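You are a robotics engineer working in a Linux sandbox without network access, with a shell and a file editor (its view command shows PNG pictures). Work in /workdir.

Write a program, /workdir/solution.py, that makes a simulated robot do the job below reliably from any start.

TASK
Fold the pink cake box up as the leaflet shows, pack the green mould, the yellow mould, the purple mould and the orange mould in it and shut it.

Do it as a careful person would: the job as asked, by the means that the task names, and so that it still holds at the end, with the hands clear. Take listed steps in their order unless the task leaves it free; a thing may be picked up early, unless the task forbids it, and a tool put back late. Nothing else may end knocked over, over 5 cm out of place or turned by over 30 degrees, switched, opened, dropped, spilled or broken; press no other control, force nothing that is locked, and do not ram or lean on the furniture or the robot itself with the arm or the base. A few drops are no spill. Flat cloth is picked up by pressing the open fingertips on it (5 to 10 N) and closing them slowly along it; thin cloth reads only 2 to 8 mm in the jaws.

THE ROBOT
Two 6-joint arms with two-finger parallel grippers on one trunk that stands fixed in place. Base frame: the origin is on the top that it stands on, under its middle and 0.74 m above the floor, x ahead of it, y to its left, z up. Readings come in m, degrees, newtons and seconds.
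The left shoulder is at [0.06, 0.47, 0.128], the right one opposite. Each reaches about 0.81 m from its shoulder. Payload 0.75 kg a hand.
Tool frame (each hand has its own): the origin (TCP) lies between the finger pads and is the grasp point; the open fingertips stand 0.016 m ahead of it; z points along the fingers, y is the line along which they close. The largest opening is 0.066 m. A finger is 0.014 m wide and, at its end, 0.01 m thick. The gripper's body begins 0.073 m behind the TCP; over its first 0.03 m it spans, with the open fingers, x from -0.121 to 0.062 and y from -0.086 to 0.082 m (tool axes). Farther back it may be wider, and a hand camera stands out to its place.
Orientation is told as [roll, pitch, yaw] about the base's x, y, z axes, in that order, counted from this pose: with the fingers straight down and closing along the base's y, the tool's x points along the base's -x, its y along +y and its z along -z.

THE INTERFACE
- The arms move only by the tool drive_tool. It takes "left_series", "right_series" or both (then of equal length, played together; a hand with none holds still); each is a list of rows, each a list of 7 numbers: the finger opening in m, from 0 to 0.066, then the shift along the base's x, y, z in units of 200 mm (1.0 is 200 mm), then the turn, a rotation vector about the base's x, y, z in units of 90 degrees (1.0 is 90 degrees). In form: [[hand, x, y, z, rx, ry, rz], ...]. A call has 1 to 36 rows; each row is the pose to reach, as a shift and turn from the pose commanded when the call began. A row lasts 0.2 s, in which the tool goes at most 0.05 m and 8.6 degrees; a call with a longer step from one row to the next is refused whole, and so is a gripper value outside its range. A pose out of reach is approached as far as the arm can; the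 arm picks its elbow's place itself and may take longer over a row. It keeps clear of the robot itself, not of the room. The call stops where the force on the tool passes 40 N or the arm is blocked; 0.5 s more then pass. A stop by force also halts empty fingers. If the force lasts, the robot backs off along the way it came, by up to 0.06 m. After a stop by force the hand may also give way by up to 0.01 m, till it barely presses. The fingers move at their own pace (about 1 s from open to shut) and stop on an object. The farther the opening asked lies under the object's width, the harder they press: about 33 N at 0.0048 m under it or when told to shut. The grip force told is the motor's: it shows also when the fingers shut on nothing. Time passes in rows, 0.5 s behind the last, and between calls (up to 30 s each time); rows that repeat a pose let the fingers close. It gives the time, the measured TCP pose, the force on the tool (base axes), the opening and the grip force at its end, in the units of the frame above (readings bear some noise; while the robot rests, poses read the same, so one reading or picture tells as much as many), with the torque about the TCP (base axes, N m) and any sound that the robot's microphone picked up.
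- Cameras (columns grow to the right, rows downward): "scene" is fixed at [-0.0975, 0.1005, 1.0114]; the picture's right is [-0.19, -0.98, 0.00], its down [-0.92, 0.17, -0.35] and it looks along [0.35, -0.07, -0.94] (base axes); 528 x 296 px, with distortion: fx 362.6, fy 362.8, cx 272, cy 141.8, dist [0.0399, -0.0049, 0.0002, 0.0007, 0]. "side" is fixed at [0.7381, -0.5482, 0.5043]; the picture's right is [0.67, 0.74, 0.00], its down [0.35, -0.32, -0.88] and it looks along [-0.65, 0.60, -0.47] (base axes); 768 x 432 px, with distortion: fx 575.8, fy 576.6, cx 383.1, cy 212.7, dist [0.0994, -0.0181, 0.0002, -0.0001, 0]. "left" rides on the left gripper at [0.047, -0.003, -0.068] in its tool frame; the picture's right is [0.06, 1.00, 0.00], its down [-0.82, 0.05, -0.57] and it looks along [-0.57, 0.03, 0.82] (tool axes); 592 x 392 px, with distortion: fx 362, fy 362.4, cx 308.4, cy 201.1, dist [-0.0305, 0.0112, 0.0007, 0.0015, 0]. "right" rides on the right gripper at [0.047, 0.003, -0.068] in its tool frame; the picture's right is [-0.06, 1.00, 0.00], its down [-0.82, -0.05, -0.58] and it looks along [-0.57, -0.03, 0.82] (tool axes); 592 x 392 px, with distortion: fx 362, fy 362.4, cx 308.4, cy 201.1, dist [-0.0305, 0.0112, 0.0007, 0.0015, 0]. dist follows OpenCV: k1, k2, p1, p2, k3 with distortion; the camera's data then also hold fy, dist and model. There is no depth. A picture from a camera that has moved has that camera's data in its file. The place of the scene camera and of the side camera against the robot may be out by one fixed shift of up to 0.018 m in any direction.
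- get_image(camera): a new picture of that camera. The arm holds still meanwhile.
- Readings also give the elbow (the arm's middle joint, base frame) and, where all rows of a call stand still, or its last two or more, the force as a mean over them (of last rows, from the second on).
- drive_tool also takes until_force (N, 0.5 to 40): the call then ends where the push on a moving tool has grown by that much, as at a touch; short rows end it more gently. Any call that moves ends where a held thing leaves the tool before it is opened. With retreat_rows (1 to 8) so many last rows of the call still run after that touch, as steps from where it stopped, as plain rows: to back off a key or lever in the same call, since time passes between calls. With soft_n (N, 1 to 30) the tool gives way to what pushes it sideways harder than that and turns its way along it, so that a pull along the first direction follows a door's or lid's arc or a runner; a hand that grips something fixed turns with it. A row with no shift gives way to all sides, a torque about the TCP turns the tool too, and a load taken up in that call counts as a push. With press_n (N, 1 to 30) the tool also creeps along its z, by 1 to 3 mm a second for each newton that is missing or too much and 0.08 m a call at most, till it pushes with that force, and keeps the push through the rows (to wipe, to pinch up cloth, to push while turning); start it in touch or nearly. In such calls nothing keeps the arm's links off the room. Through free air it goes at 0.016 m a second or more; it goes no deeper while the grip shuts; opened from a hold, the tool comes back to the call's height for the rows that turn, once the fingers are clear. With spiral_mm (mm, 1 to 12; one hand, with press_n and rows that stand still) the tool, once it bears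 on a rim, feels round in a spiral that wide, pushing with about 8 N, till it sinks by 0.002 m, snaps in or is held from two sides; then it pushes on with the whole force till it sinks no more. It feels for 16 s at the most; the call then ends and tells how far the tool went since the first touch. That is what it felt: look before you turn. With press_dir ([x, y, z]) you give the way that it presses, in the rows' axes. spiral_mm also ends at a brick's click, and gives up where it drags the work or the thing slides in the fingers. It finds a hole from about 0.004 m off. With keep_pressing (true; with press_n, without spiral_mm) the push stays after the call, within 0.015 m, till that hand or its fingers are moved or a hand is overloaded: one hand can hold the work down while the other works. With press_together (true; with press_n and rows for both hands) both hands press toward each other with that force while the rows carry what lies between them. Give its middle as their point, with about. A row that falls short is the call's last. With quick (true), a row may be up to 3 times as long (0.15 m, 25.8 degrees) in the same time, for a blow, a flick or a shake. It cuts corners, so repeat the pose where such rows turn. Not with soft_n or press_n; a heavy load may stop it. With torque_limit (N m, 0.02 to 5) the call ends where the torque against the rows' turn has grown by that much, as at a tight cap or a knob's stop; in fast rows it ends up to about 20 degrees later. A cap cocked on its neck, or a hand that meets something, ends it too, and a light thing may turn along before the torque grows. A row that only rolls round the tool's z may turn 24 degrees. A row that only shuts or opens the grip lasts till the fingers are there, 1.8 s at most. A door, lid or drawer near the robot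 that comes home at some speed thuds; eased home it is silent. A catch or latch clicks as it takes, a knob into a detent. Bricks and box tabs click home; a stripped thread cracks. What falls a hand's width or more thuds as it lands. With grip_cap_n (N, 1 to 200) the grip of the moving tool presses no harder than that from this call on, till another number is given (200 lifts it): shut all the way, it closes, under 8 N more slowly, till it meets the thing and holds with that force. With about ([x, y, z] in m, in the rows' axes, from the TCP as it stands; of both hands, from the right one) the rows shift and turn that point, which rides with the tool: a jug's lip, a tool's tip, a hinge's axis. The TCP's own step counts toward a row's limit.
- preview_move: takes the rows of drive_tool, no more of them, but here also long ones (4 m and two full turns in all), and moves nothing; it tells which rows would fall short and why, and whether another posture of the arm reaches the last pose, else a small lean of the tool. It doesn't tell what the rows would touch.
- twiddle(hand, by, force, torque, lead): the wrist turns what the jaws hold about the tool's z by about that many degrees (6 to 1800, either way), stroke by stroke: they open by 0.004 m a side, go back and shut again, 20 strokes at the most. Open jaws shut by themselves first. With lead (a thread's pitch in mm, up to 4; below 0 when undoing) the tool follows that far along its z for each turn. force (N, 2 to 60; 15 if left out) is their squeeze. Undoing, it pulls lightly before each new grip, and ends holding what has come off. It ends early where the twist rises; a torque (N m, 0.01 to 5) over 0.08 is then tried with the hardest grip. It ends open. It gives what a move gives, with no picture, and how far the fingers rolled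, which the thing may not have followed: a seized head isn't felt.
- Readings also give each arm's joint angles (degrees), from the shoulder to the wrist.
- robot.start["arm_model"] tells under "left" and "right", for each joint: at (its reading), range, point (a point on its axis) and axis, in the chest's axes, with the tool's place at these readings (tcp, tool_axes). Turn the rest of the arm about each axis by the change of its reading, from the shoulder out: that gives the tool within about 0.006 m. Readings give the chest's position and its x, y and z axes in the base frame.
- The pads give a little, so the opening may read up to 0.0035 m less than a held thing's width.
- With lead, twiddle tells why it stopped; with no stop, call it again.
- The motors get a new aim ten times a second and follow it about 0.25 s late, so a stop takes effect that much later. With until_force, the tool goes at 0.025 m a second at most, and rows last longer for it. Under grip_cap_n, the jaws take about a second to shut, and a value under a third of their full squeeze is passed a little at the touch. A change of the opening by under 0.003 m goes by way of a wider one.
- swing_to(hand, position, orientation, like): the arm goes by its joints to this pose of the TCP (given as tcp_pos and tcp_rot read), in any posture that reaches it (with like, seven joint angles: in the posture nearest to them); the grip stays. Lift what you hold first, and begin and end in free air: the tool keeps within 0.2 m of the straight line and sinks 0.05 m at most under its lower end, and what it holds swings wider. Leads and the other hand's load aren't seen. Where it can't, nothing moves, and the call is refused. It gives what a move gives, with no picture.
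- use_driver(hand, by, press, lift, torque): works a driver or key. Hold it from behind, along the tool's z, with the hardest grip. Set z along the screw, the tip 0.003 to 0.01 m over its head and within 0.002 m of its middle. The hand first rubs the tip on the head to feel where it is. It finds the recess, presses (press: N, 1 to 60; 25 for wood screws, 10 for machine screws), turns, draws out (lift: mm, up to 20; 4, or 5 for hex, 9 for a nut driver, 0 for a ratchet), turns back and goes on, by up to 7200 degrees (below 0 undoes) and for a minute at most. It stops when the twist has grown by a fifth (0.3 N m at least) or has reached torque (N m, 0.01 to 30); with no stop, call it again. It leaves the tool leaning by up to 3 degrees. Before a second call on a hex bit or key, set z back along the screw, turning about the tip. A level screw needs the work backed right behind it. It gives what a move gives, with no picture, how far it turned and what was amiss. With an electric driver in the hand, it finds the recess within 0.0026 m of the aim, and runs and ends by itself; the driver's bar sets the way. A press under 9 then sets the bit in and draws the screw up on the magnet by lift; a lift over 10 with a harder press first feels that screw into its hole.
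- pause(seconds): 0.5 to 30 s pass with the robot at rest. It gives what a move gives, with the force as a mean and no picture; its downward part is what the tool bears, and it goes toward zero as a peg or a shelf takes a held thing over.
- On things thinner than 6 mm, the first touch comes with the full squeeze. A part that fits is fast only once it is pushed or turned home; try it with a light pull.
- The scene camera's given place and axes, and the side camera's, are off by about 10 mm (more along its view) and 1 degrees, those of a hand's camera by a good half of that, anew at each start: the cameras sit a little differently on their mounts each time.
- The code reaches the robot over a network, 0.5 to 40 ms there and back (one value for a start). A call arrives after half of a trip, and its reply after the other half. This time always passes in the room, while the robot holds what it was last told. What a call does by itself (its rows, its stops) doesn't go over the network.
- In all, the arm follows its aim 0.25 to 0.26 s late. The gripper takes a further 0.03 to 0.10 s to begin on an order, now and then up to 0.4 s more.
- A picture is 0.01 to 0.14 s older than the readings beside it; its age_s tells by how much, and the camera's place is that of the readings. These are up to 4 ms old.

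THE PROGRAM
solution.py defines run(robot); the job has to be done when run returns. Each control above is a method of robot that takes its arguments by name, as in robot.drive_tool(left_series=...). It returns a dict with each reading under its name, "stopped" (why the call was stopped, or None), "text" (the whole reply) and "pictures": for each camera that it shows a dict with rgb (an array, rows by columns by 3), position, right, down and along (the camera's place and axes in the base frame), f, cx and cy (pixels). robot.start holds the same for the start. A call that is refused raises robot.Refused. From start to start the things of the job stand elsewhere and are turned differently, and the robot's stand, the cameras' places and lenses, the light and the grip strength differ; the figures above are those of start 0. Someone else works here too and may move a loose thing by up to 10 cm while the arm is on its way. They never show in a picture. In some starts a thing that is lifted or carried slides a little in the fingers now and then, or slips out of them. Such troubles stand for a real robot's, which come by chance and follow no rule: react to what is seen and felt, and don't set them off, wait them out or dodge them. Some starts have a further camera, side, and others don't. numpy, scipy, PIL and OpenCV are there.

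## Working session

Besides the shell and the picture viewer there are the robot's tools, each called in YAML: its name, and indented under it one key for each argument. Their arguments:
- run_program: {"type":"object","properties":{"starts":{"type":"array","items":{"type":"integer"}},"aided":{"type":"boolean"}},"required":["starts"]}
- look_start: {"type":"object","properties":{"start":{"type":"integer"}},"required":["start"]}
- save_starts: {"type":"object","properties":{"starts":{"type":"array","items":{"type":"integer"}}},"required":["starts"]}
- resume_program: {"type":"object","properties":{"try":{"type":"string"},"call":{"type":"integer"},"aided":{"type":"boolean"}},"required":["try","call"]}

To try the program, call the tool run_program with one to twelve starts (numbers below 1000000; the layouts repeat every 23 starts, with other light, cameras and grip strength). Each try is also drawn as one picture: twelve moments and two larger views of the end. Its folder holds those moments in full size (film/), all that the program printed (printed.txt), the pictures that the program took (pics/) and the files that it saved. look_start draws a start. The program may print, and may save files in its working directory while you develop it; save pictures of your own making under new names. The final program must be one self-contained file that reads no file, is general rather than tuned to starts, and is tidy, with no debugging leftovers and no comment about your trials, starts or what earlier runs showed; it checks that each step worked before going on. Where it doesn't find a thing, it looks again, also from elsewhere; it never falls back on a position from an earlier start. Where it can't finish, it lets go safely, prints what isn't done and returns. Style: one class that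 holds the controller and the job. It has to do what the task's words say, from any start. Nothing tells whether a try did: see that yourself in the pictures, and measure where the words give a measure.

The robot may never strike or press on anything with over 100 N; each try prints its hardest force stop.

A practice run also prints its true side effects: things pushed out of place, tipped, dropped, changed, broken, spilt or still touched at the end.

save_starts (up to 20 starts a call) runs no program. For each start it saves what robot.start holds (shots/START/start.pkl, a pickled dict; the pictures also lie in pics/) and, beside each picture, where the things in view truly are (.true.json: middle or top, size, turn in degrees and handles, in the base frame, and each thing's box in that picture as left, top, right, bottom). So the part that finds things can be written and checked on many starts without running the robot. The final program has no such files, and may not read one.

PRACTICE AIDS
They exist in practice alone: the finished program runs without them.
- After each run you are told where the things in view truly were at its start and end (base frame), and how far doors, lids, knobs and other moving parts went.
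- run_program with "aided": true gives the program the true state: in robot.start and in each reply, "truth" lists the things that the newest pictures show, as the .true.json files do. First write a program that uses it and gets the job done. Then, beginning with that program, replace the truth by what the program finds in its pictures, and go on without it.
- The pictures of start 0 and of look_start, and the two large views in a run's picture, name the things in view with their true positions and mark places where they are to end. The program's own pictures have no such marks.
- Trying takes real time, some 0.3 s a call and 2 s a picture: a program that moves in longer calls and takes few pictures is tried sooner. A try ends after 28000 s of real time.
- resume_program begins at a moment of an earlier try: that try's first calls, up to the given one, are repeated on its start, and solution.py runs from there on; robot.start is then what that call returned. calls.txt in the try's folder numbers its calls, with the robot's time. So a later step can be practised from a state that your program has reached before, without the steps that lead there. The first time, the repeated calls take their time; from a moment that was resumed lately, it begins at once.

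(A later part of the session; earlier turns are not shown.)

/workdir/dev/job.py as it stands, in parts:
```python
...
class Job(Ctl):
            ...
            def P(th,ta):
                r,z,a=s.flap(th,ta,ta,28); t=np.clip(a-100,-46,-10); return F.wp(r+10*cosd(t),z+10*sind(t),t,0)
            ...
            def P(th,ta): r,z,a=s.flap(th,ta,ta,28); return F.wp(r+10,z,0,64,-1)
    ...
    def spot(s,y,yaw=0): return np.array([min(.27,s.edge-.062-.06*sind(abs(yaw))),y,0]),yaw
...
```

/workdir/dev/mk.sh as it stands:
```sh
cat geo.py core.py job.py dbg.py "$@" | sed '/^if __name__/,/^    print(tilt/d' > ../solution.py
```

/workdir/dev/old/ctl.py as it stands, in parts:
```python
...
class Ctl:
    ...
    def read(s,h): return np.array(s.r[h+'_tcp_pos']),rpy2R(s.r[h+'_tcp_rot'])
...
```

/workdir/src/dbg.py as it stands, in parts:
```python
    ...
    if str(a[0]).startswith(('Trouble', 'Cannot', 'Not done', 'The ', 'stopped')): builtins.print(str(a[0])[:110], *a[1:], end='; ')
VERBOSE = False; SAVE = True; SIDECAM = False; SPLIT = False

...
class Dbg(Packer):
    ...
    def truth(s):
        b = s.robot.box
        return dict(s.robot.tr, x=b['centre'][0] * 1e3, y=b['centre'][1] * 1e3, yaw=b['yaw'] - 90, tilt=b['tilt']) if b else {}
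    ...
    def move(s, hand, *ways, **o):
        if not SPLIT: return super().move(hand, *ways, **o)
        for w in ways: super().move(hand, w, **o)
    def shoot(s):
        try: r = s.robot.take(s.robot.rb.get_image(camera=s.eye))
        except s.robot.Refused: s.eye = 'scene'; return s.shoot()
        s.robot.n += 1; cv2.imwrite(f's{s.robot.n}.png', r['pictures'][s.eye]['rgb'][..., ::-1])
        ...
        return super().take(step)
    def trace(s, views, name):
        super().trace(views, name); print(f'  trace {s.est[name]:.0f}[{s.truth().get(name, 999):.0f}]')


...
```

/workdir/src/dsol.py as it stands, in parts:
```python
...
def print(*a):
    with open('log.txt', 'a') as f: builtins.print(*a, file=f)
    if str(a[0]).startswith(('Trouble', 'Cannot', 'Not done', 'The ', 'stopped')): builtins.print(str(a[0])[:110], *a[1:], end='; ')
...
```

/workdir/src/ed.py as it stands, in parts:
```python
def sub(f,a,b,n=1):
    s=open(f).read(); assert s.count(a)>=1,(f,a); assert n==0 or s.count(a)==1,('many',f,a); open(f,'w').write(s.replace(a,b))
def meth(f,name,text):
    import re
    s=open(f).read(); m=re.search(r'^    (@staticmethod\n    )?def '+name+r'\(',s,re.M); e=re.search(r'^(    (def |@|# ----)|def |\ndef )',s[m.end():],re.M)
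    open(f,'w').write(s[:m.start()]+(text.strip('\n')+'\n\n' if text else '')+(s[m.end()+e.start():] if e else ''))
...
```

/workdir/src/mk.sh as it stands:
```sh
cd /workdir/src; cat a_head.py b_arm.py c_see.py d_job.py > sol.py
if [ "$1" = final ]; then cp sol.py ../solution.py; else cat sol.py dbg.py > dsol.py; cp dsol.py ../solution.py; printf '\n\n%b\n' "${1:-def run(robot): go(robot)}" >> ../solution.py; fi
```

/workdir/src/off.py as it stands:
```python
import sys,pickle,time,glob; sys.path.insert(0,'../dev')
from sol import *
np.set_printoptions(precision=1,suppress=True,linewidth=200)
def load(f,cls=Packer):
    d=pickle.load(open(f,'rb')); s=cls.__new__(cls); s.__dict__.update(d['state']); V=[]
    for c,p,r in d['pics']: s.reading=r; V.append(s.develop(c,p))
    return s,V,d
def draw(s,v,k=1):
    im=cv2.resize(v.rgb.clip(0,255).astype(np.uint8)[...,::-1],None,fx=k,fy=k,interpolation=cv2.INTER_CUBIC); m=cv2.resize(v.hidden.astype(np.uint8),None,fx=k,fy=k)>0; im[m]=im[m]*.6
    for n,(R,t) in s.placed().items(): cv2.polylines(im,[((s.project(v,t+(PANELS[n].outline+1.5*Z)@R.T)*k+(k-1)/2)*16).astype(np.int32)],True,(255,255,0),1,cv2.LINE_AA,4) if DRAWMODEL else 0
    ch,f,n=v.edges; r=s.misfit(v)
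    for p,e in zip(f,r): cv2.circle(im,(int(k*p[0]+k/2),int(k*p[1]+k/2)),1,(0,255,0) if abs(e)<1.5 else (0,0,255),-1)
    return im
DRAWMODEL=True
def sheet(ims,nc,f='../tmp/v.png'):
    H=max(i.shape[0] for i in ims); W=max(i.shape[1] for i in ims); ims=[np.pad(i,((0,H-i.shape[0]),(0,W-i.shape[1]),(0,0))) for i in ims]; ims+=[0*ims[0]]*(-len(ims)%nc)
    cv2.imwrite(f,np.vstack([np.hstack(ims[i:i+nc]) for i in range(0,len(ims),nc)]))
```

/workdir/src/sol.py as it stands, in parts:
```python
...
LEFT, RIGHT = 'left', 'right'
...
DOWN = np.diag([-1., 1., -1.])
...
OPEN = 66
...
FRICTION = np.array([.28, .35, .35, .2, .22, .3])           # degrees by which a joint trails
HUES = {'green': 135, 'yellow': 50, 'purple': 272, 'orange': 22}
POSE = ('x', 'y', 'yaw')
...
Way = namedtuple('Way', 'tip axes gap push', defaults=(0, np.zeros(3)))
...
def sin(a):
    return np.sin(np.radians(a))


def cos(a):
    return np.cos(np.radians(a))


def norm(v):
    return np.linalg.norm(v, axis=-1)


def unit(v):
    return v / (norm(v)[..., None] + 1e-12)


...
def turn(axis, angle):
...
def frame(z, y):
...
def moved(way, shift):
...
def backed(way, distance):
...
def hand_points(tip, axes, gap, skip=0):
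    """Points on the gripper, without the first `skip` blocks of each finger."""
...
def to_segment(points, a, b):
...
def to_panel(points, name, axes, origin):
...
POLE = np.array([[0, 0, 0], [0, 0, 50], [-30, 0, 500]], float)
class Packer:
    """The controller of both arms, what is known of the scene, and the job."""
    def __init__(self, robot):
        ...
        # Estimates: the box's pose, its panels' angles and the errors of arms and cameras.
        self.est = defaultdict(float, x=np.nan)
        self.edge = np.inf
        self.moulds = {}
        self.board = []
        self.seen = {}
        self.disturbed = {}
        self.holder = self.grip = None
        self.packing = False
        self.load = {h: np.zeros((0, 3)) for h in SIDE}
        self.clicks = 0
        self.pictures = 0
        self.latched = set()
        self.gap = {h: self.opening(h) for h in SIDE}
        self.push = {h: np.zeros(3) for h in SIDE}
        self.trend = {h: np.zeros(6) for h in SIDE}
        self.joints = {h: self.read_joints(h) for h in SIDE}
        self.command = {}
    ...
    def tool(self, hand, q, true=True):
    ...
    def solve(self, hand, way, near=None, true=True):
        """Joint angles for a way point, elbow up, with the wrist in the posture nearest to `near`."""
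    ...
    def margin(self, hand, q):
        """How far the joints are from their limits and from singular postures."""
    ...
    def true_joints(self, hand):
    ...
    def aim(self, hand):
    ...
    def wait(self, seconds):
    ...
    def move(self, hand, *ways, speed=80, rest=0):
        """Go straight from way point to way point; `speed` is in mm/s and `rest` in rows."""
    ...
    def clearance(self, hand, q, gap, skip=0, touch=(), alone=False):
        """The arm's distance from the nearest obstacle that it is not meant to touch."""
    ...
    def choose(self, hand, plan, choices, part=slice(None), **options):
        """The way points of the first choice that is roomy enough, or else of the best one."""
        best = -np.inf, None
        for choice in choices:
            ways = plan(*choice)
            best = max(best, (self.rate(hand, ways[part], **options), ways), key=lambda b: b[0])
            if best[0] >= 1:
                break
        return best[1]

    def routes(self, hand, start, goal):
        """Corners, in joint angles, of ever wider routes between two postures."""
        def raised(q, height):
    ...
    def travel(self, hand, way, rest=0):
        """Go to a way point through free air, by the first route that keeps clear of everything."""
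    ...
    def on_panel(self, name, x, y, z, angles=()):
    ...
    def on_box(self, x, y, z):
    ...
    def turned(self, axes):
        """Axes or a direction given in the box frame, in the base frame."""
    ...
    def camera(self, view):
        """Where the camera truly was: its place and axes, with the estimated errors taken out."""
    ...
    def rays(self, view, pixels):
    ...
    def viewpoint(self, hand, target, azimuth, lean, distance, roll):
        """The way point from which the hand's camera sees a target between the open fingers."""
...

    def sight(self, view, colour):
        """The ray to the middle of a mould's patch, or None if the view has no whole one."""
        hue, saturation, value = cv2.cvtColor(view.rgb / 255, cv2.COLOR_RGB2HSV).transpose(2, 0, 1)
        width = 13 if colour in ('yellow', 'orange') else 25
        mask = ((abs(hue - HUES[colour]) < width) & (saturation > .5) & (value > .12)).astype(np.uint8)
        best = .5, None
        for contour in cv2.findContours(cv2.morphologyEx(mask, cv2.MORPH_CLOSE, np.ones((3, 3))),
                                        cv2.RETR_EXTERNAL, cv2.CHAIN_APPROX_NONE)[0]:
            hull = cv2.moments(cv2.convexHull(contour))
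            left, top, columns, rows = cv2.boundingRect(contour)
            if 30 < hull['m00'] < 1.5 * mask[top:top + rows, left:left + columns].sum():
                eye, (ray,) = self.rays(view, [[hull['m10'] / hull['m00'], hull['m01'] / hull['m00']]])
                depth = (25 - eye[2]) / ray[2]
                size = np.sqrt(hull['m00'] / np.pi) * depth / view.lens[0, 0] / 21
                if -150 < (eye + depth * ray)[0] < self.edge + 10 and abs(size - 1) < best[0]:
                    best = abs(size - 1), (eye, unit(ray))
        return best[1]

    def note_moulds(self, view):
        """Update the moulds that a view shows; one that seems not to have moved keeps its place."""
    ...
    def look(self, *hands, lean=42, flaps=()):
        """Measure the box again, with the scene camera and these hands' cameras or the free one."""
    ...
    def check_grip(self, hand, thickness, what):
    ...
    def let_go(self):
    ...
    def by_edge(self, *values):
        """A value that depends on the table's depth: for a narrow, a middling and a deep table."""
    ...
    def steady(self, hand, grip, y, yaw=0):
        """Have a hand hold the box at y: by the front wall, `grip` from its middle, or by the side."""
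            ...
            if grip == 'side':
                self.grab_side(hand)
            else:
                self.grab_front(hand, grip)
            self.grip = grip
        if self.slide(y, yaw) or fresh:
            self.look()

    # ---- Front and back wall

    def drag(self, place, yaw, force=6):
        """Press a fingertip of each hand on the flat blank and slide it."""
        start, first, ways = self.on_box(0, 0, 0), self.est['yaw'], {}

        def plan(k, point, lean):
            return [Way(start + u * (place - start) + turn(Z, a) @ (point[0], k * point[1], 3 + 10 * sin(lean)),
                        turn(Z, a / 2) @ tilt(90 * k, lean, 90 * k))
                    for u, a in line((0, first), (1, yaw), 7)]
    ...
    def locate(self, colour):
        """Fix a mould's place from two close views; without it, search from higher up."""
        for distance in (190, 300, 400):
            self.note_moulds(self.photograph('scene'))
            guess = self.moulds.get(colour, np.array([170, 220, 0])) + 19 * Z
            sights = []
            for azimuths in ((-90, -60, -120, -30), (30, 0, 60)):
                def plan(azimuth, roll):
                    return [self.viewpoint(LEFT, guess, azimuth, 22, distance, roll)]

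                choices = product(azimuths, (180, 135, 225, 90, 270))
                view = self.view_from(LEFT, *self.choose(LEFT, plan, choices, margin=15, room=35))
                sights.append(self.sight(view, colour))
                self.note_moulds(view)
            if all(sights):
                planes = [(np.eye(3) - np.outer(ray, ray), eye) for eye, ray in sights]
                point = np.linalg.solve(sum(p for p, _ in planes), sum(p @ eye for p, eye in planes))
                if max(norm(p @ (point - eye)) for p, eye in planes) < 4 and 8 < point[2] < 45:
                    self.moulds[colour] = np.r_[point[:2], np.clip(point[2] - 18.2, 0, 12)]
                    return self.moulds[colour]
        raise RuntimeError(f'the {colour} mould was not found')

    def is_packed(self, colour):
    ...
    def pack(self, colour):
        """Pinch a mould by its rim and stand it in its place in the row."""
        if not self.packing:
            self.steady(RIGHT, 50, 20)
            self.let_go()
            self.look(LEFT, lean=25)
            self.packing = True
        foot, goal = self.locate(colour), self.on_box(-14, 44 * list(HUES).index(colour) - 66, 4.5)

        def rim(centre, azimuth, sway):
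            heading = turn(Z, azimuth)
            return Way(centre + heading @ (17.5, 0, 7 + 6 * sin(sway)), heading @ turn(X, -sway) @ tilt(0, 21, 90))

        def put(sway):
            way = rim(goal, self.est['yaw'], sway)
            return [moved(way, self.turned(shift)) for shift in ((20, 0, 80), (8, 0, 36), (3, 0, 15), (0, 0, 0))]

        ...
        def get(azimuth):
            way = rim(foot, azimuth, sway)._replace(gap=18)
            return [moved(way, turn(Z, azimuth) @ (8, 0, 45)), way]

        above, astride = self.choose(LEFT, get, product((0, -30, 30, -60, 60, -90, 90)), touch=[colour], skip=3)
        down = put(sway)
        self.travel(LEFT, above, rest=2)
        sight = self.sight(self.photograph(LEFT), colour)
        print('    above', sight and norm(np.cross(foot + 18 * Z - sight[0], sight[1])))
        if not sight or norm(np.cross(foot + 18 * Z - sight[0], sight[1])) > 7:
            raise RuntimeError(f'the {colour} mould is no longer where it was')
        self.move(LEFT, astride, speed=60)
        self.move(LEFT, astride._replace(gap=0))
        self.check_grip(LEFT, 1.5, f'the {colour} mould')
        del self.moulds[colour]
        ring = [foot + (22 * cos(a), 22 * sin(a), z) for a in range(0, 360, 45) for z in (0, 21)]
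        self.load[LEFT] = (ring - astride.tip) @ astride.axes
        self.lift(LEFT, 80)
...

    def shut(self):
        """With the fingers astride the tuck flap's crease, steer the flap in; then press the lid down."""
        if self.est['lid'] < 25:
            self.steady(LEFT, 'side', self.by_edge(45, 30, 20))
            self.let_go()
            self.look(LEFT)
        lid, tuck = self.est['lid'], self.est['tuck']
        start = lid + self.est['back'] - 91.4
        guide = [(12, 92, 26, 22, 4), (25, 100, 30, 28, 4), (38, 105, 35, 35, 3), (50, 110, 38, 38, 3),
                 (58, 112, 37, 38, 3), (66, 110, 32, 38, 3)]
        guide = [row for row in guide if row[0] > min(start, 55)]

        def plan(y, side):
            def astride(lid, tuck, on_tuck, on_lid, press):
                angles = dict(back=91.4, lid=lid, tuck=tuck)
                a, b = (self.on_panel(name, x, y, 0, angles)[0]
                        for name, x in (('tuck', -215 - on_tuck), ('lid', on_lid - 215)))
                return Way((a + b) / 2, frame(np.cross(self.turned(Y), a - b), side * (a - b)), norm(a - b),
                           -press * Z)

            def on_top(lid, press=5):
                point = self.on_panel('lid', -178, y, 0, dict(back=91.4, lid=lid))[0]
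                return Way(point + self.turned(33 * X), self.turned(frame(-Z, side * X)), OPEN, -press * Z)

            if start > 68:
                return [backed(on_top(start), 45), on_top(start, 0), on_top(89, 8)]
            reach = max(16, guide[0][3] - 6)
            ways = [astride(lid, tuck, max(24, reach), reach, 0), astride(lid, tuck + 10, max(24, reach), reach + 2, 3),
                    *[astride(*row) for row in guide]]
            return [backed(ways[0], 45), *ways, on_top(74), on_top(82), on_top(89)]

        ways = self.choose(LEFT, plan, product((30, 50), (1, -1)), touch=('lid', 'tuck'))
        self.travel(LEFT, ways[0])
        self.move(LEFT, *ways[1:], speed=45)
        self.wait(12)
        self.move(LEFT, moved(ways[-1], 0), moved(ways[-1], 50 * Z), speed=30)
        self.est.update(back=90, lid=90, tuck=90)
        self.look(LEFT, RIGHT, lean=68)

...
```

View /workdir/tmp/v.png

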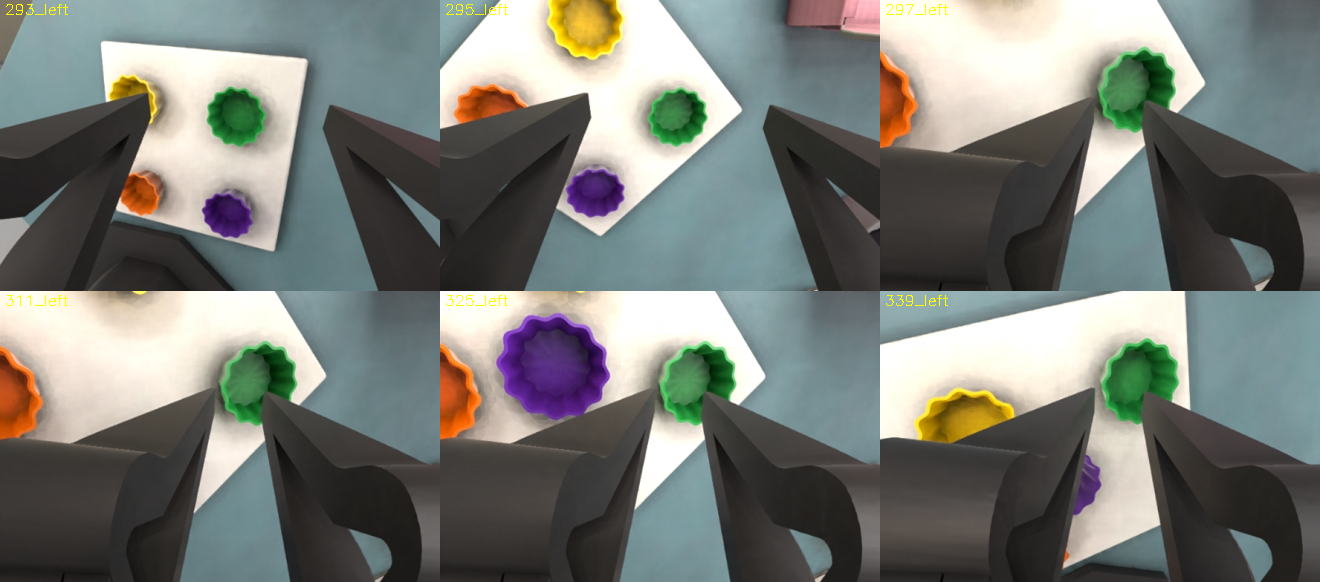

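```bash
cd /workdir/src; export OMP_NUM_THREADS=1; cat ed.py; cat > e4.py <<'E'
from ed import *
meth(C,'sight','''    def sight(self, view, colour):
        """The ray to the middle of a mould's patch, or None if the view has no whole one."""
        hue, saturation, value = cv2.cvtColor(view.rgb / 255, cv2.COLOR_RGB2HSV).transpose(2, 0, 1)
        middle, width, vivid = COLOURS[colour]
        tinted = abs(hue - middle) < width
        mask = (tinted & (saturation > vivid) & (value > .12)).astype(np.uint8)
        best = .5, None
        for contour in cv2.findContours(cv2.morphologyEx(mask, cv2.MORPH_CLOSE, np.ones((3, 3))),
                                        cv2.RETR_EXTERNAL, cv2.CHAIN_APPROX_NONE)[0]:
            hull = cv2.convexHull(contour)
            area, x, y = map(cv2.moments(hull).get, ('m00', 'm10', 'm01'))
            if area > 30 and tinted[cv2.fillConvexPoly(0 * mask, hull, 1) > 0].mean() > .65:
                eye, (ray,) = self.rays(view, [[x / area, y / area]])
                depth = (25 - eye[2]) / ray[2]
                size = np.sqrt(area / np.pi) * depth / view.lens[0, 0] / 21
                if -150 < (eye + depth * ray)[0] < self.edge + 10 and abs(size - 1) < best[0]:
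                    best = abs(size - 1), (eye, unit(ray))
        return best[1]
''')
sub(A,"HUES = {'green': 135, 'yellow': 50, 'purple': 272, 'orange': 22}","# The moulds' colours: hue, its tolerance and the least saturation.\nCOLOURS = {'green': (133, 24, .3), 'yellow': (50, 13, .5), 'purple': (272, 24, .3), 'orange': (22, 13, .5)}")
for f in (C,D):
    t=open(f).read().replace('HUES','COLOURS'); open(f,'w').write(t)
E
python3 e4.py; sh mk.sh; cat > t20.py <<'E'
from off import *
from collections import Counter
n=Counter(); 
for run in sorted(glob.glob('../runs/07[13]_start*'))[int(sys.argv[1])::2]:
    bad=[]
    for f in sorted(glob.glob(run+'/look*.pkl'))[1::1]:
        d=pickle.load(open(f,'rb'))
        if not d['state']['packing'] and int(f[-6:-4])%5: continue
        s,V,d=load(f); M=np.array([t['centre'] for t in d['tm']])*1e3
        for v in V:
            for c in COLOURS:
                g=s.sight(v,c)
                if g:
                    e=norm(np.cross(M+7*Z-g[0],g[1])).min(); n[v.camera,c,'ok' if e<16 else 'far']+=1
                    if e>=16 and len(M)==4: bad.append((f[-6:-4],v.camera[0],c[0],round(e)))
    print(run[8:],bad)
print(sorted(n.items()))
E
(python3 t20.py 0 > ../tmp/o1.txt &) ; python3 t20.py 1; sleep 5; cat ../tmp/o1.txt
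```

```text
def sub(f,a,b,n=1):
    s=open(f).read(); assert s.count(a)>=1,(f,a); assert n==0 or s.count(a)==1,('many',f,a); open(f,'w').write(s.replace(a,b))
def meth(f,name,text):
    import re
    s=open(f).read(); m=re.search(r'^    (@staticmethod\n    )?def '+name+r'\(',s,re.M); e=re.search(r'^(    (def |@|# ----)|def |\ndef )',s[m.end():],re.M)
    open(f,'w').write(s[:m.start()]+(text.strip('\n')+'\n\n' if text else '')+(s[m.end()+e.start():] if e else ''))
A,B,C,D='a_head.py','b_arm.py','c_see.py','d_job.py'
071_start1 []
071_start12 []
071_start3 []
071_start5 []
071_start7 []
071_start9 []
073_start10 []
073_start13 []
073_start15 []
073_start17 []
073_start6 []
073_start9 []
[(('left', 'green', 'ok'), 79), (('left', 'orange', 'ok'), 45), (('left', 'purple', 'ok'), 64), (('left', 'yellow', 'ok'), 82), (('right', 'green', 'ok'), 39), (('right', 'orange', 'ok'), 43), (('right', 'purple', 'ok'), 47), (('right', 'yellow', 'ok'), 32), (('scene', 'green', 'ok'), 108), (('scene', 'orange', 'ok'), 106), (('scene', 'purple', 'ok'), 119), (('scene', 'yellow', 'ok'), 113)]
071_start0 []
071_start10 [('20', 'l', 'g', 16)]
071_start2 []
071_start4 []
071_start6 [('05', 's', 'o', 16), ('20', 'l', 'o', 16)]
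071_start8 []
073_start1 []
073_start12 []
073_start14 []
073_start16 []
073_start4 []
073_start8 []
[(('left', 'green', 'far'), 1), (('left', 'green', 'ok'), 112), (('left', 'orange', 'far'), 1), (('left', 'orange', 'ok'), 69), (('left', 'purple', 'ok'), 87), (('left', 'yellow', 'ok'), 101), (('right', 'green', 'ok'), 40), (('right', 'orange', 'ok'), 43), (('right', 'purple', 'ok'), 42), (('right', 'yellow', 'ok'), 42), (('scene', 'green', 'ok'), 144), (('scene', 'orange', 'far'), 1), (('scene', 'orange', 'ok'), 132), (('scene', 'purple', 'ok'), 129), (('scene', 'yellow', 'ok'), 129)]
```

```bash
cd /workdir/src; export OMP_NUM_THREADS=1; cat > e5.py <<'E'
from ed import *
meth(D,'slide','''    def spot(self, y, yaw=0):
        """The place for the box near y: clear of the moulds' board, and far from the trunk."""
        start, placed = self.on_box(0, 0, 0), self.placed()
        place = np.array([min(270, self.edge - 62 - 60 * sin(abs(yaw))), y, 0.])
        for _ in range(8 if self.board else 0):
            board = start + (self.board - place) @ turn(Z, yaw - self.est['yaw'])
            if min(to_panel(board, name, *at) for name, at in placed.items()) < 45:
                place[1] -= 5
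        return place

    def slide(self, y, yaw=0):
        """Slide the held box along the table, if it is not there yet."""
        way, start = self.aim(self.holder), self.on_box(0, 0, 0)
        place, angle = self.spot(y, yaw), yaw - self.est['yaw']
        if norm(place - start) < 15 and abs(angle) < 5:
            return False
        turns = [(start + u * (place - start), turn(Z, u * angle)) for u in np.linspace(0, 1, 5)]
        ways = [Way(centre + t @ (way.tip - start), t @ way.axes, 0, -2 * Z) for centre, t in turns]
        self.move(self.holder, *ways, ways[-1]._replace(push=way.push))
        self.trail[self.holder] = []
        self.est.update(zip(POSE, (*place[:2], yaw)))
        self.check_grip(self.holder, 1, 'the wall')
        return True
''')
sub(D,'''    # ---- Front and back wall
''','''    def stand(self, hand, grip, y):
        """Have the box stand free at y."""
        if self.holder or norm(self.spot(y) - self.on_box(0, 0, 0)) > 40 or abs(self.est['yaw']) > 10:
            self.steady(hand, grip, y)
            self.let_go()
            self.look(LEFT, lean=33)

    # ---- Front and back wall
''')
sub(D,'''        if not self.packing:
            self.steady(RIGHT, 50, 20)
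            self.let_go()
            self.look(LEFT, lean=25)
            self.packing = True
        foot, goal = self.locate(colour), self.on_box(-14, 44 * list(COLOURS).index(colour) - 66, 4.5)
''','''        self.stand(RIGHT, 50, 20)
        foot = self.locate(colour)
        if self.is_packed(colour):
            return
        goal = max((self.on_box(-14, y, 4.5) for y in (-66, -22, 22, 66)),
                   key=lambda place: min(30, *[norm(place - other) for other in self.moulds.values()]))
''')
sub(A,"        self.packing = False\n","")
sub(D,'''                def plan(azimuth, roll):
                    return [self.viewpoint(LEFT, guess, azimuth, 22, distance, roll)]

                choices = product(azimuths, (180, 135, 225, 90, 270))
''','''                def plan(more, azimuth, roll):
                    return [self.viewpoint(LEFT, guess, azimuth, 22, distance + more, roll)]

                choices = product((0, 100), azimuths, (180, 135, 225, 90, 270))
''')
sub(D,"for azimuths in ((-90, -60, -120, -30), (30, 0, 60)):","for azimuths in ((-90, -60, -120, -30, 150), (30, 0, 60, 90)):")
sub(D,'''            guess = self.moulds.get(colour, np.array([170, 220, 0])) + 19 * Z
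''','''            if self.is_packed(colour):
                return self.moulds[colour]
            guess = self.moulds.get(colour, np.mean(self.board or [(170, 220, 0)], 0)) + 19 * Z
''')
sub(D,"        print('    above', sight and norm(np.cross(foot + 18 * Z - sight[0], sight[1])))\n","")
sub(B,'''            if best[0] >= 1:
                break
        return best[1]
''','''            if best[0] >= 1:
                break
        if best[0] < -1:
            raise RuntimeError(f'the {hand} arm has no room')
        return best[1]
''')
meth(D,'shut','''    def shut(self):
        """With the fingers astride the tuck flap's crease, steer the flap in; then press the lid down."""
        if self.est['lid'] < 25:
            self.stand(LEFT, 'side', self.by_edge(45, 30, 20))
        lid, tuck = self.est['lid'], self.est['tuck']
        start = lid + self.est['back'] - 91.4
        # The angles of lid and flap, the fingers' places on them and the downward force.
        if start < 25:
            guide = [(start, tuck, 24, 16, 0), (start, tuck + 10, 24, 18, 3), (12, 92, 26, 22, 5), (25, 94, 32, 31, 5),
                     (36, 92, 37, 38, 4), (44, 116, 37, 39, 3)]
        else:
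            guide = [(start, tuck + 6, 35, 36, 0), (start, 116, 36, 38, 0)]
        guide += [row for row in ((58, 116, 36, 39, 3), (66, 114, 31, 38, 3), (73, 108, 22, 38, 3), (79, 100, 12, 38, 3))
                  if row[0] > start]

        def plan(y, side):
            def astride(lid, tuck, on_tuck, on_lid, press):
                angles = dict(back=91.4, lid=lid, tuck=tuck)
                a, b = (self.on_panel(name, x, y, 0, angles)[0]
                        for name, x in (('tuck', -215 - on_tuck), ('lid', on_lid - 215)))
                return Way((a + b) / 2, frame(np.cross(self.turned(Y), a - b), side * (a - b)), norm(a - b),
                           -press * Z)

            def on_top(lid, press):
                point = self.on_panel('lid', -178, y, 0, dict(back=91.4, lid=lid))[0]
                return Way(point + self.turned(33 * X), self.turned(frame(-Z, side * X)), OPEN, -press * Z)

            ways = [on_top(start, 0)] if start > 68 else [*[astride(*row) for row in guide], on_top(83, 5)]
            return [moved(backed(ways[0], 15), 25 * Z), *ways, on_top(89, 6)]

        ways = self.choose(LEFT, plan, product((30, 50), (1, -1)), touch=('lid', 'tuck'))
        self.travel(LEFT, ways[0])
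        self.move(LEFT, *ways[1:], speed=45)
        self.wait(12)
        self.move(LEFT, moved(ways[-1], 0), moved(ways[-1], 90 * Z), speed=30)
        self.est.update(back=90, lid=90, tuck=90)
        self.look(LEFT, RIGHT, lean=68)
''')
E
python3 e5.py; sh mk.sh; cat > t21.py <<'E'
from off import *
for n in (12,6,15):
    d=pickle.load(open(sorted(glob.glob(f'../runs/073_start{n}/at_lid_shut*'))[0],'rb')); s=Packer.__new__(Packer); s.__dict__.update(d); s.stand=lambda *a:0
    s.joints[RIGHT]=s.solve(RIGHT,Way(np.array([330,-400,200.]),DOWN))
    def choose(hand,plan,choices,**o):
        for c in choices:
            q=None; m=[]
            for w in plan(*c):
                q=s.solve(hand,w,q); P=hand_points(w.tip,w.axes,w.gap,2); x,_,z=P.T
                m.append((s.margin(hand,q),s.clearance(hand,q,w.gap,2,**o),to_segment(P,*POLE[::2])-20,np.maximum((x-min(s.edge,380)+430)*sin(55)+z*cos(55),z-260).min(),w.gap,np.degrees(np.arcsin(-w.axes[0,2]))))
            m=np.array(m).round().astype(int); print(n,c,'margin',m[:,0].min(),'room',m[:,1],'pole',m[:4,2],'leaf',m[:4,3])
        print(m[:,4],m[:,5]); raise SystemExit
    s.choose=choose
    try: s.shut()
    except SystemExit: pass
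E
python3 t21.py
```

```text
Traceback (most recent call last):
  File "/workdir/src/e5.py", line 49, in <module>
    sub(A,"        self.packing = False\n","")
    ~~~^^^^^^^^^^^^^^^^^^^^^^^^^^^^^^^^^^^^^^^
  File "/workdir/src/ed.py", line 2, in sub
    s=open(f).read(); assert s.count(a)>=1,(f,a); assert n==0 or s.count(a)==1,('many',f,a); open(f,'w').write(s.replace(a,b))
                             ^^^^^^^^^^^^^
AssertionError: ('a_head.py', '        self.packing = False\n')
Traceback (most recent call last):
  File "/workdir/src/t21.py", line 14, in <module>
    try: s.shut()
         ~~~~~~^^
  File "/workdir/src/sol.py", line 1484, in shut
    self.let_go()
    ~~~~~~~~~~~^^
  File "/workdir/src/sol.py", line 1054, in let_go
    self.lift(hand, 0)
    ~~~~~~~~~^^^^^^^^^
  File "/workdir/src/sol.py", line 473, in lift
    self.move(hand, moved(way, 0), moved(way, height * Z), speed=60)
    ~~~~~~~~~^^^^^^^^^^^^^^^^^^^^^^^^^^^^^^^^^^^^^^^^^^^^^^^^^^^^^^^
  File "/workdir/src/sol.py", line 443, in move
    self.play({hand: track + track[-1:] * rest})
    ~~~~~~~~~^^^^^^^^^^^^^^^^^^^^^^^^^^^^^^^^^^^
  File "/workdir/src/sol.py", line 413, in play
    stop = self.call('drive_tool', **series, **options)
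  File "/workdir/src/sol.py", line 372, in call
    self.reading = getattr(self.robot, control)(**arguments)
                           ^^^^^^^^^^
AttributeError: 'Packer' object has no attribute 'robot'
```

```bash
cd /workdir/src; export OMP_NUM_THREADS=1; (echo "from ed import *"; sed -n '49,$p' e5.py | sed '1s/sub(A/sub(B/') > e5b.py; python3 e5b.py; sh mk.sh; python3 t21.py
```

```text
12 (30, 1) margin 39 room [ 7 16 23 42 40 39 39 38 31 31 33 34 30] pole [ 7 16 23 62] leaf [250 240 245 298]
12 (30, -1) margin -45 room [33 33 34 42 40 39 39 38 31 31 33 34 30] pole [33 33 34 62] leaf [250 240 245 298]
12 (50, 1) margin 39 room [ 7 16 23 24 20 19 20 21 25 22 16 14 14] pole [ 7 16 23 76] leaf [250 240 246 298]
12 (50, -1) margin -47 room [42 34 33 24 20 19 20 21 25 22 16 14 14] pole [53 53 54 76] leaf [250 240 246 298]
[35 35 35 36 45 54 43 42 41 40 40 66 66] [-51 -51 -47 -26 -16  -7  11  24  26  19  10   0   0]
6 (30, 1) margin 33 room [14 15 18 42 40 39 39 38 31 31 33 33 30] pole [14 15 18 92] leaf [254 243 249 299]
6 (30, -1) margin -45 room [14 15 18 42 40 39 39 38 31 31 33 33 30] pole [14 15 18 92] leaf [254 243 249 299]
6 (50, 1) margin 37 room [34 34 33 24 20 19 20 20 25 22 16 14 14] pole [ 34  34  37 100] leaf [254 243 249 299]
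6 (50, -1) margin -47 room [34 34 33 24 20 19 20 20 25 22 16 14 14] pole [ 34  34  37 100] leaf [254 243 249 299]
[35 35 35 36 45 54 43 42 41 40 40 66 66] [-50 -50 -46 -26 -16  -7  11  24  26  19  10   0   0]
15 (30, 1) margin 26 room [17 25 35 41 38 38 42 38 31 31 33 30 30] pole [ 17  25  35 117] leaf [238 227 233 280]
15 (30, -1) margin -46 room [17 25 35 41 38 38 42 38 31 31 33 30 30] pole [ 17  25  35 117] leaf [238 227 233 280]
15 (50, 1) margin 31 room [31 35 34 23 20 20 23 23 26 23 19 18 17] pole [ 31  37  45 122] leaf [238 227 233 280]
15 (50, -1) margin -48 room [31 35 34 23 20 20 23 23 26 23 19 18 17] pole [ 31  37  45 122] leaf [238 227 233 280]
[35 35 35 36 45 54 43 42 41 40 40 66 66] [-49 -49 -45 -26 -16  -7  11  24  26  19  10   0   0]
```

```bash
cd /workdir/src; export OMP_NUM_THREADS=1; python3 - <<'E'
from ed import *
sub('dbg.py','''    def trace(s, views, name):''','''    def shut(s):
        if TRACESHUT:
            mid = s.on_box(10, 0, 70)
            s.travel(RIGHT, *s.choose(RIGHT, lambda a, d, r: [s.viewpoint(RIGHT, mid, a, 72, d, a - r)], product((-80, -65, -50), (330, 380), (180, 135, 225)), margin=15, room=50))
            s.tracing = True
        try: super().shut()
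        finally: s.tracing = False
    tracing = False
    def trace(s, views, name):''')
sub('dbg.py','''        if not SPLIT: return''','''        if s.tracing and o.get('speed') == 45:
            out = []
            for w in ways:
                super().move(hand, w, **o); s.eye = RIGHT; s.shoot(); t = s.truth(); e = s.tool(hand, s.true_joints(hand))[0] - w.tip
                out.append(f"{t['lid']:.0f}/{t['tuck']:.0f} x{t['x']:.0f}t{t['tilt']:.0f} e{e[0]:.0f},{e[2]:.0f}")
            return print('  SHUT', ' | '.join(out))
        if not SPLIT: return''')
sub('dbg.py','SPLIT = False','SPLIT = False; TRACESHUT = False')
E
sh mk.sh "def run(robot): globals().update(VERBOSE=True, TRACESHUT=True); go(robot)"; timeout 500 python3 dry.py 12 | tail -8
```

```text
Traceback (most recent call last):
  File "/workdir/src/dry.py", line 65, in <module>
    t=time.time(); s=(Syn if '-s' in sys.argv else Dry)(Spy(Robot(n))); s.no=n; s.aimed=''; dsol.print=lambda *a:builtins.print(*a,'<',s.aimed[4:]); print('==',n); s.work(); print(round(s.robot.t),'s',s.robot.n,'calls, cpu',round(time.time()-t))
                                                                                                                                                                    ~~~~~~^^
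  File "/workdir/src/dsol.py", line 1590, in work
    if tries[left[0].aim] > 4 or not self.attempt('going on', self.take, left[0]):
                                     ~~~~~~~~~~~~^^^^^^^^^^^^^^^^^^^^^^^^^^^^^^^^
  File "/workdir/src/dsol.py", line 1554, in attempt
    action(*arguments)
    ~~~~~~^^^^^^^^^^^^
  File "/workdir/src/dry.py", line 45, in take
    def take(s,step): s.aimed=step.aim; return Packer.take(s,step)
                                               ~~~~~~~~~~~^^^^^^^^
  File "/workdir/src/dsol.py", line 1579, in take
    if not self.attempt(f'getting {step.aim}', step.do):
           ~~~~~~~~~~~~^^^^^^^^^^^^^^^^^^^^^^^^^^^^^^^^
  File "/workdir/src/dsol.py", line 1554, in attempt
    action(*arguments)
    ~~~~~~^^^^^^^^^^^^
  File "/workdir/src/dry.py", line 33, in get_bearings
    s.moulds=dict(zip(HUES,np.unique([x['centre'] for x in tr if x['name']=='mould'],axis=0)*1e3-10.5*Z)); s.board=list(s.moulds.values()); n=len(s.survey(RIGHT)+s.survey(LEFT)); s.seen=dict(s.est)
                      ^^^^
NameError: name 'HUES' is not defined
```

```bash
cd /workdir/src; export OMP_NUM_THREADS=1; sed -i 's/HUES/COLOURS/g' dry.py; timeout 500 python3 dry.py 12 | tail -8
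```

```text
    tight fold_ear left ((90, 78, 50, 28, 5), (53, 50, 42, 36, 34), (42, 42, 40, 36, 35)) margin 8@1 room 2@1 < back ear+ folded
    tight roll_side right (6, 16) margin 36@1 room 3@11 < side wall- locked
    tight roll_side left (6, 16) margin 35@10 room 3@11 < side wall+ locked
The box is packed and shut. < lid shut
```

run_program:
  starts: [10,12,15,9,13,18,19,20,21,22,11,7]
  aided: true

```text
start 10: the program ran to its end; ended at 1107 s after 429 calls; force stops 0; side effects: none; picture: runs/074_start10/film.png
truly, at the start (base frame, m): pink cake box middle [0.185, -0.127, 0.002], turned 64.0 degrees; mould middle [0.166, 0.24, 0.02], turned 72.0 degrees; pink cake box inside top [0.181, -0.126, 0.003], turned 64.0 degrees; mould middle [0.192, 0.32, 0.02], turned 79.0 degrees; mould middle [0.086, 0.266, 0.02], turned 86.0 degrees; mould middle [0.112, 0.346, 0.02], turned 93.0 degrees; small white board middle [0.139, 0.293, 0.005], turned 72.0 degrees; pink cake box left front ear middle [0.202, -0.278, 0.002], turned to -0.0 degrees (shut 90.0, open 0.0); pink cake box front wall middle [0.259, -0.163, 0.002], turned to -0.0 degrees (shut 90.0, open 0.0); pink cake box left inner wall middle [0.099, -0.306, 0.002], turned to 0.0 degrees (shut 90.0, open 0.0); pink cake box left wall top middle [0.112, -0.279, 0.002], turned to 0.0 degrees (shut 90.0, open 0.0); pink cake box left outer wall middle [0.126, -0.25, 0.002], turned to -0.0 degrees (shut 90.0, open 0.0); pink cake box right inner wall middle [0.271, 0.052, 0.002], turned to 0.0 degrees (shut 90.0, open 0.0); pink cake box right wall top middle [0.258, 0.024, 0.002], turned to 0.0 degrees (shut 90.0, open 0.0)
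truly, at the end (base frame, m): pink cake box middle [0.267, 0.023, 0.002], turned 88.0 degrees; mould middle [0.245, -0.038, 0.013], turned 66.0 degrees; pink cake box inside top [0.263, 0.023, 0.003], turned 88.0 degrees; mould middle [0.256, 0.004, 0.013], turned 70.0 degrees; mould middle [0.259, 0.048, 0.013], turned 116.0 degrees; mould middle [0.261, 0.092, 0.013], turned 148.0 degrees; small white board middle [0.139, 0.293, 0.005], turned 72.0 degrees; pink cake box right wall top middle [0.271, 0.128, 0.058], turned to 84.3 degrees (shut 90.0, open 0.0); pink cake box right front ear middle [0.302, 0.127, 0.029], turned to 89.5 degrees (shut 90.0, open 0.0); pink cake box right outer wall middle [0.271, 0.131, 0.03], turned to 89.5 degrees (shut 90.0, open 0.0); pink cake box right inner wall middle [0.271, 0.124, 0.031], turned to 95.0 degrees (shut 90.0, open 0.0); pink cake box right lid wing middle [0.27, 0.119, 0.035], turned to 93.1 degrees (shut 90.0, open 0.0); pink cake box right back ear middle [0.242, 0.129, 0.028], turned to 89.5 degrees (shut 90.0, open 0.0); pink cake box left wall top middle [0.262, -0.082, 0.058], turned to 81.7 degrees (shut 90.0, open 0.0); pink cake box left front ear middle [0.293, -0.083, 0.029], turned to 89.5 degrees (shut 90.0, open 0.0); pink cake box left outer wall middle [0.262, -0.086, 0.03], turned to 89.6 degrees (shut 90.0, open 0.0)
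truly, parts that move: pink cake box left front ear turns from 90 (shut) to 0 (open) degrees: -0 at the start, -26 to 170.9 on the way, 89.5 at the end; pink cake box front wall turns from 90 (shut) to 0 (open) degrees: -0 at the start, -0 to 147.3 on the way, 88.5 at the end; pink cake box left inner wall turns from 90 (shut) to 0 (open) degrees: 0 at the start, 0 to 110.7 on the way, 97.5 at the end; pink cake box left wall top turns from 90 (shut) to 0 (open) degrees: 0 at the start, 0 to 98.5 on the way, 81.7 at the end; pink cake box left outer wall turns from 90 (shut) to 0 (open) degrees: -0 at the start, -0 to 90.8 on the way, 89.6 at the end; pink cake box right inner wall turns from 90 (shut) to 0 (open) degrees: 0 at the start, 0 to 110.6 on the way, 95 at the end; pink cake box right wall top turns from 90 (shut) to 0 (open) degrees: 0 at the start, 0 to 99 on the way, 84.3 at the end; pink cake box left back ear turns from 90 (shut) to 0 (open) degrees: 0 at the start, -37.3 to 144.3 on the way, 89.5 at the end
The box is packed and shut.;

start 12: the program ran to its end; ended at 1038 s after 405 calls; force stops 0; side effects: none; picture: runs/074_start12/film.png
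truly, at the start (base frame, m): pink cake box middle [0.156, -0.022, 0.002], turned 106.0 degrees; mould middle [0.108, 0.334, 0.021], turned 173.0 degrees; pink cake box inside top [0.152, -0.023, 0.003], turned 106.0 degrees; mould middle [0.024, 0.344, 0.021], turned -180.0 degrees; mould middle [0.098, 0.251, 0.021], turned -173.0 degrees; mould middle [0.014, 0.261, 0.021], turned -166.0 degrees; small white board middle [0.061, 0.298, 0.006], turned 173.0 degrees; pink cake box right front ear middle [0.199, 0.123, 0.002], turned to -0.0 degrees (shut 90.0, open 0.0); pink cake box right inner wall middle [0.102, 0.169, 0.002], turned to -0.0 degrees (shut 90.0, open 0.0); pink cake box left inner wall middle [0.209, -0.214, 0.002], turned to -0.0 degrees (shut 90.0, open 0.0); pink cake box right wall top middle [0.111, 0.14, 0.002], turned to -0.0 degrees (shut 90.0, open 0.0); pink cake box right outer wall middle [0.119, 0.109, 0.002], turned to 0.0 degrees (shut 90.0, open 0.0)
truly, at the end (base frame, m): pink cake box middle [0.196, -0.062, 0.002], turned 90.0 degrees; mould middle [0.177, -0.126, 0.013], turned -127.0 degrees; pink cake box inside top [0.192, -0.062, 0.003], turned 90.0 degrees; mould middle [0.182, -0.083, 0.013], turned -94.0 degrees; mould middle [0.182, -0.04, 0.013], turned -173.0 degrees; mould middle [0.18, 0.008, 0.013], turned -74.0 degrees; pink cake box left wall top middle [0.196, -0.167, 0.058], turned to 84.9 degrees (shut 90.0, open 0.0); pink cake box left front ear middle [0.227, -0.167, 0.029], turned to 89.5 degrees (shut 90.0, open 0.0); pink cake box left lid wing middle [0.122, -0.179, 0.108], turned to 0.5 degrees (shut 90.0, open 0.0); pink cake box left outer wall middle [0.196, -0.17, 0.03], turned to 89.5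 degrees (shut 90.0, open 0.0); pink cake box left inner wall middle [0.196, -0.163, 0.031], turned to 94.3 degrees (shut 90.0, open 0.0); pink cake box left back ear middle [0.164, -0.167, 0.03], turned to 89.4 degrees (shut 90.0, open 0.0); small white board middle [0.06, 0.297, 0.005], turned 173.0 degrees; pink cake box front wall middle [0.251, -0.062, 0.029], turned to 88.6 degrees (shut 90.0, open 0.0); pink cake box tuck flap middle [0.126, -0.062, 0.172], turned to 70.1 degrees (shut 90.0, open 0.0); pink cake box right wall top middle [0.196, 0.043, 0.058], turned to 86.6 degrees (shut 90.0, open 0.0)
truly, parts that move: pink cake box right front ear turns from 90 (shut) to 0 (open) degrees: -0 at the start, -25.6 to 155.9 on the way, 89.4 at the end; pink cake box right inner wall turns from 90 (shut) to 0 (open) degrees: -0 at the start, -0 to 111.1 on the way, 92.6 at the end; pink cake box left inner wall turns from 90 (shut) to 0 (open) degrees: -0 at the start, -0 to 110.8 on the way, 94.3 at the end; pink cake box right wall top turns from 90 (shut) to 0 (open) degrees: -0 at the start, -0 to 98.7 on the way, 86.6 at the end; pink cake box right outer wall turns from 90 (shut) to 0 (open) degrees: 0 at the start, 0 to 90.6 on the way, 89.5 at the end; pink cake box left wall top turns from 90 (shut) to 0 (open) degrees: -0 at the start, -0 to 98.4 on the way, 84.9 at the end; pink cake box left outer wall turns from 90 (shut) to 0 (open) degrees: -0 at the start, -0.1 to 91.2 on the way, 89.5 at the end; pink cake box left front ear turns from 90 (shut) to 0 (open) degrees: 0 at the start, -25.6 to 167.4 on the way, 89.5 at the end
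Trouble with getting the wing+ folded: the left arm has no room; Trouble with getting the wing+ folded: the left arm has no room; Trouble with getting the wing+ folded: the left arm has no room; Trouble with getting the wing+ folded: the left arm has no room; Not done: the wing+ folded, the wing- folded, the lid shut;

start 15: the program ran to its end; ended at 1069 s after 414 calls; force stops 0; side effects: none; picture: runs/074_start15/film.png
truly, at the start (base frame, m): pink cake box middle [0.245, -0.081, 0.002], turned 79.0 degrees; mould middle [0.057, 0.333, 0.02], turned -99.0 degrees; pink cake box inside top [0.241, -0.08, 0.003], turned 79.0 degrees; mould middle [0.044, 0.25, 0.02], turned -92.0 degrees; mould middle [0.14, 0.319, 0.02], turned -85.0 degrees; mould middle [0.127, 0.237, 0.02], turned -78.0 degrees; pink cake box right outer wall middle [0.271, 0.053, 0.002], turned to -0.0 degrees (shut 90.0, open 0.0); pink cake box right front ear middle [0.349, 0.029, 0.002], turned to -0.0 degrees (shut 90.0, open 0.0); pink cake box right wall top middle [0.277, 0.083, 0.002], turned to 0.0 degrees (shut 90.0, open 0.0); pink cake box front wall middle [0.325, -0.097, 0.002], turned to -0.0 degrees (shut 90.0, open 0.0); pink cake box right inner wall middle [0.283, 0.114, 0.002], turned to 0.0 degrees (shut 90.0, open 0.0); pink cake box right back ear middle [0.19, 0.061, 0.002], turned to 0.0 degrees (shut 90.0, open 0.0); pink cake box back wall middle [0.164, -0.065, 0.002], turned to -0.0 degrees (shut 90.0, open 0.0); pink cake box right lid wing middle [0.107, 0.066, 0.002], turned to 0.0 degrees (shut 90.0, open 0.0); pink cake box lid middle [0.085, -0.05, 0.002], turned to -0.0 degrees (shut 90.0, open 0.0); pink cake box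 left front ear middle [0.299, -0.223, 0.002], turned to -0.0 degrees (shut 90.0, open 0.0)
truly, at the end (base frame, m): pink cake box middle [0.275, 0.018, 0.002], turned 90.0 degrees; mould middle [0.256, -0.047, 0.013], turned -16.0 degrees; pink cake box inside top [0.271, 0.018, 0.003], turned 90.0 degrees; mould middle [0.26, -0.002, 0.013], turned -34.0 degrees; mould middle [0.262, 0.044, 0.013], turned -58.0 degrees; mould middle [0.264, 0.089, 0.013], turned -76.0 degrees; pink cake box right wall top middle [0.275, 0.123, 0.058], turned to 81.0 degrees (shut 90.0, open 0.0); pink cake box right front ear middle [0.306, 0.123, 0.029], turned to 89.5 degrees (shut 90.0, open 0.0); pink cake box right outer wall middle [0.275, 0.127, 0.03], turned to 89.6 degrees (shut 90.0, open 0.0); pink cake box right inner wall middle [0.275, 0.12, 0.031], turned to 98.2 degrees (shut 90.0, open 0.0); pink cake box right lid wing middle [0.275, 0.115, 0.035], turned to 91.6 degrees (shut 90.0, open 0.0); pink cake box right back ear middle [0.245, 0.123, 0.028], turned to 89.5 degrees (shut 90.0, open 0.0); small white board middle [0.091, 0.284, 0.005], turned -100.0 degrees; pink cake box left wall top middle [0.275, -0.087, 0.058], turned to 84.3 degrees (shut 90.0, open 0.0); pink cake box left outer wall middle [0.275, -0.09, 0.03], turned to 89.5 degrees (shut 90.0, open 0.0); pink cake box left front ear middle [0.306, -0.087, 0.029], turned to 89.5 degrees (shut 90.0, open 0.0)
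truly, parts that move: pink cake box right outer wall turns from 90 (shut) to 0 (open) degrees: -0 at the start, -0 to 90.5 on the way, 89.6 at the end; pink cake box right front ear turns from 90 (shut) to 0 (open) degrees: -0 at the start, -26.5 to 157.1 on the way, 89.5 at the end; pink cake box right wall top turns from 90 (shut) to 0 (open) degrees: 0 at the start, 0 to 98.4 on the way, 81 at the end; pink cake box front wall turns from 90 (shut) to 0 (open) degrees: -0 at the start, -0 to 147.4 on the way, 88.3 at the end; pink cake box right inner wall turns from 90 (shut) to 0 (open) degrees: 0 at the start, 0 to 111.8 on the way, 98.2 at the end; pink cake box right back ear turns from 90 (shut) to 0 (open) degrees: 0 at the start, -55.5 to 142.9 on the way, 89.5 at the end; pink cake box back wall turns from 90 (shut) to 0 (open) degrees: -0 at the start, -0.1 to 155.5 on the way, 91.4 at the end; pink cake box right lid wing turns from 90 (shut) to 0 (open) degrees: 0 at the start, 0 to 154.3 on the way, 91.6 at the end
The box is packed and shut.;

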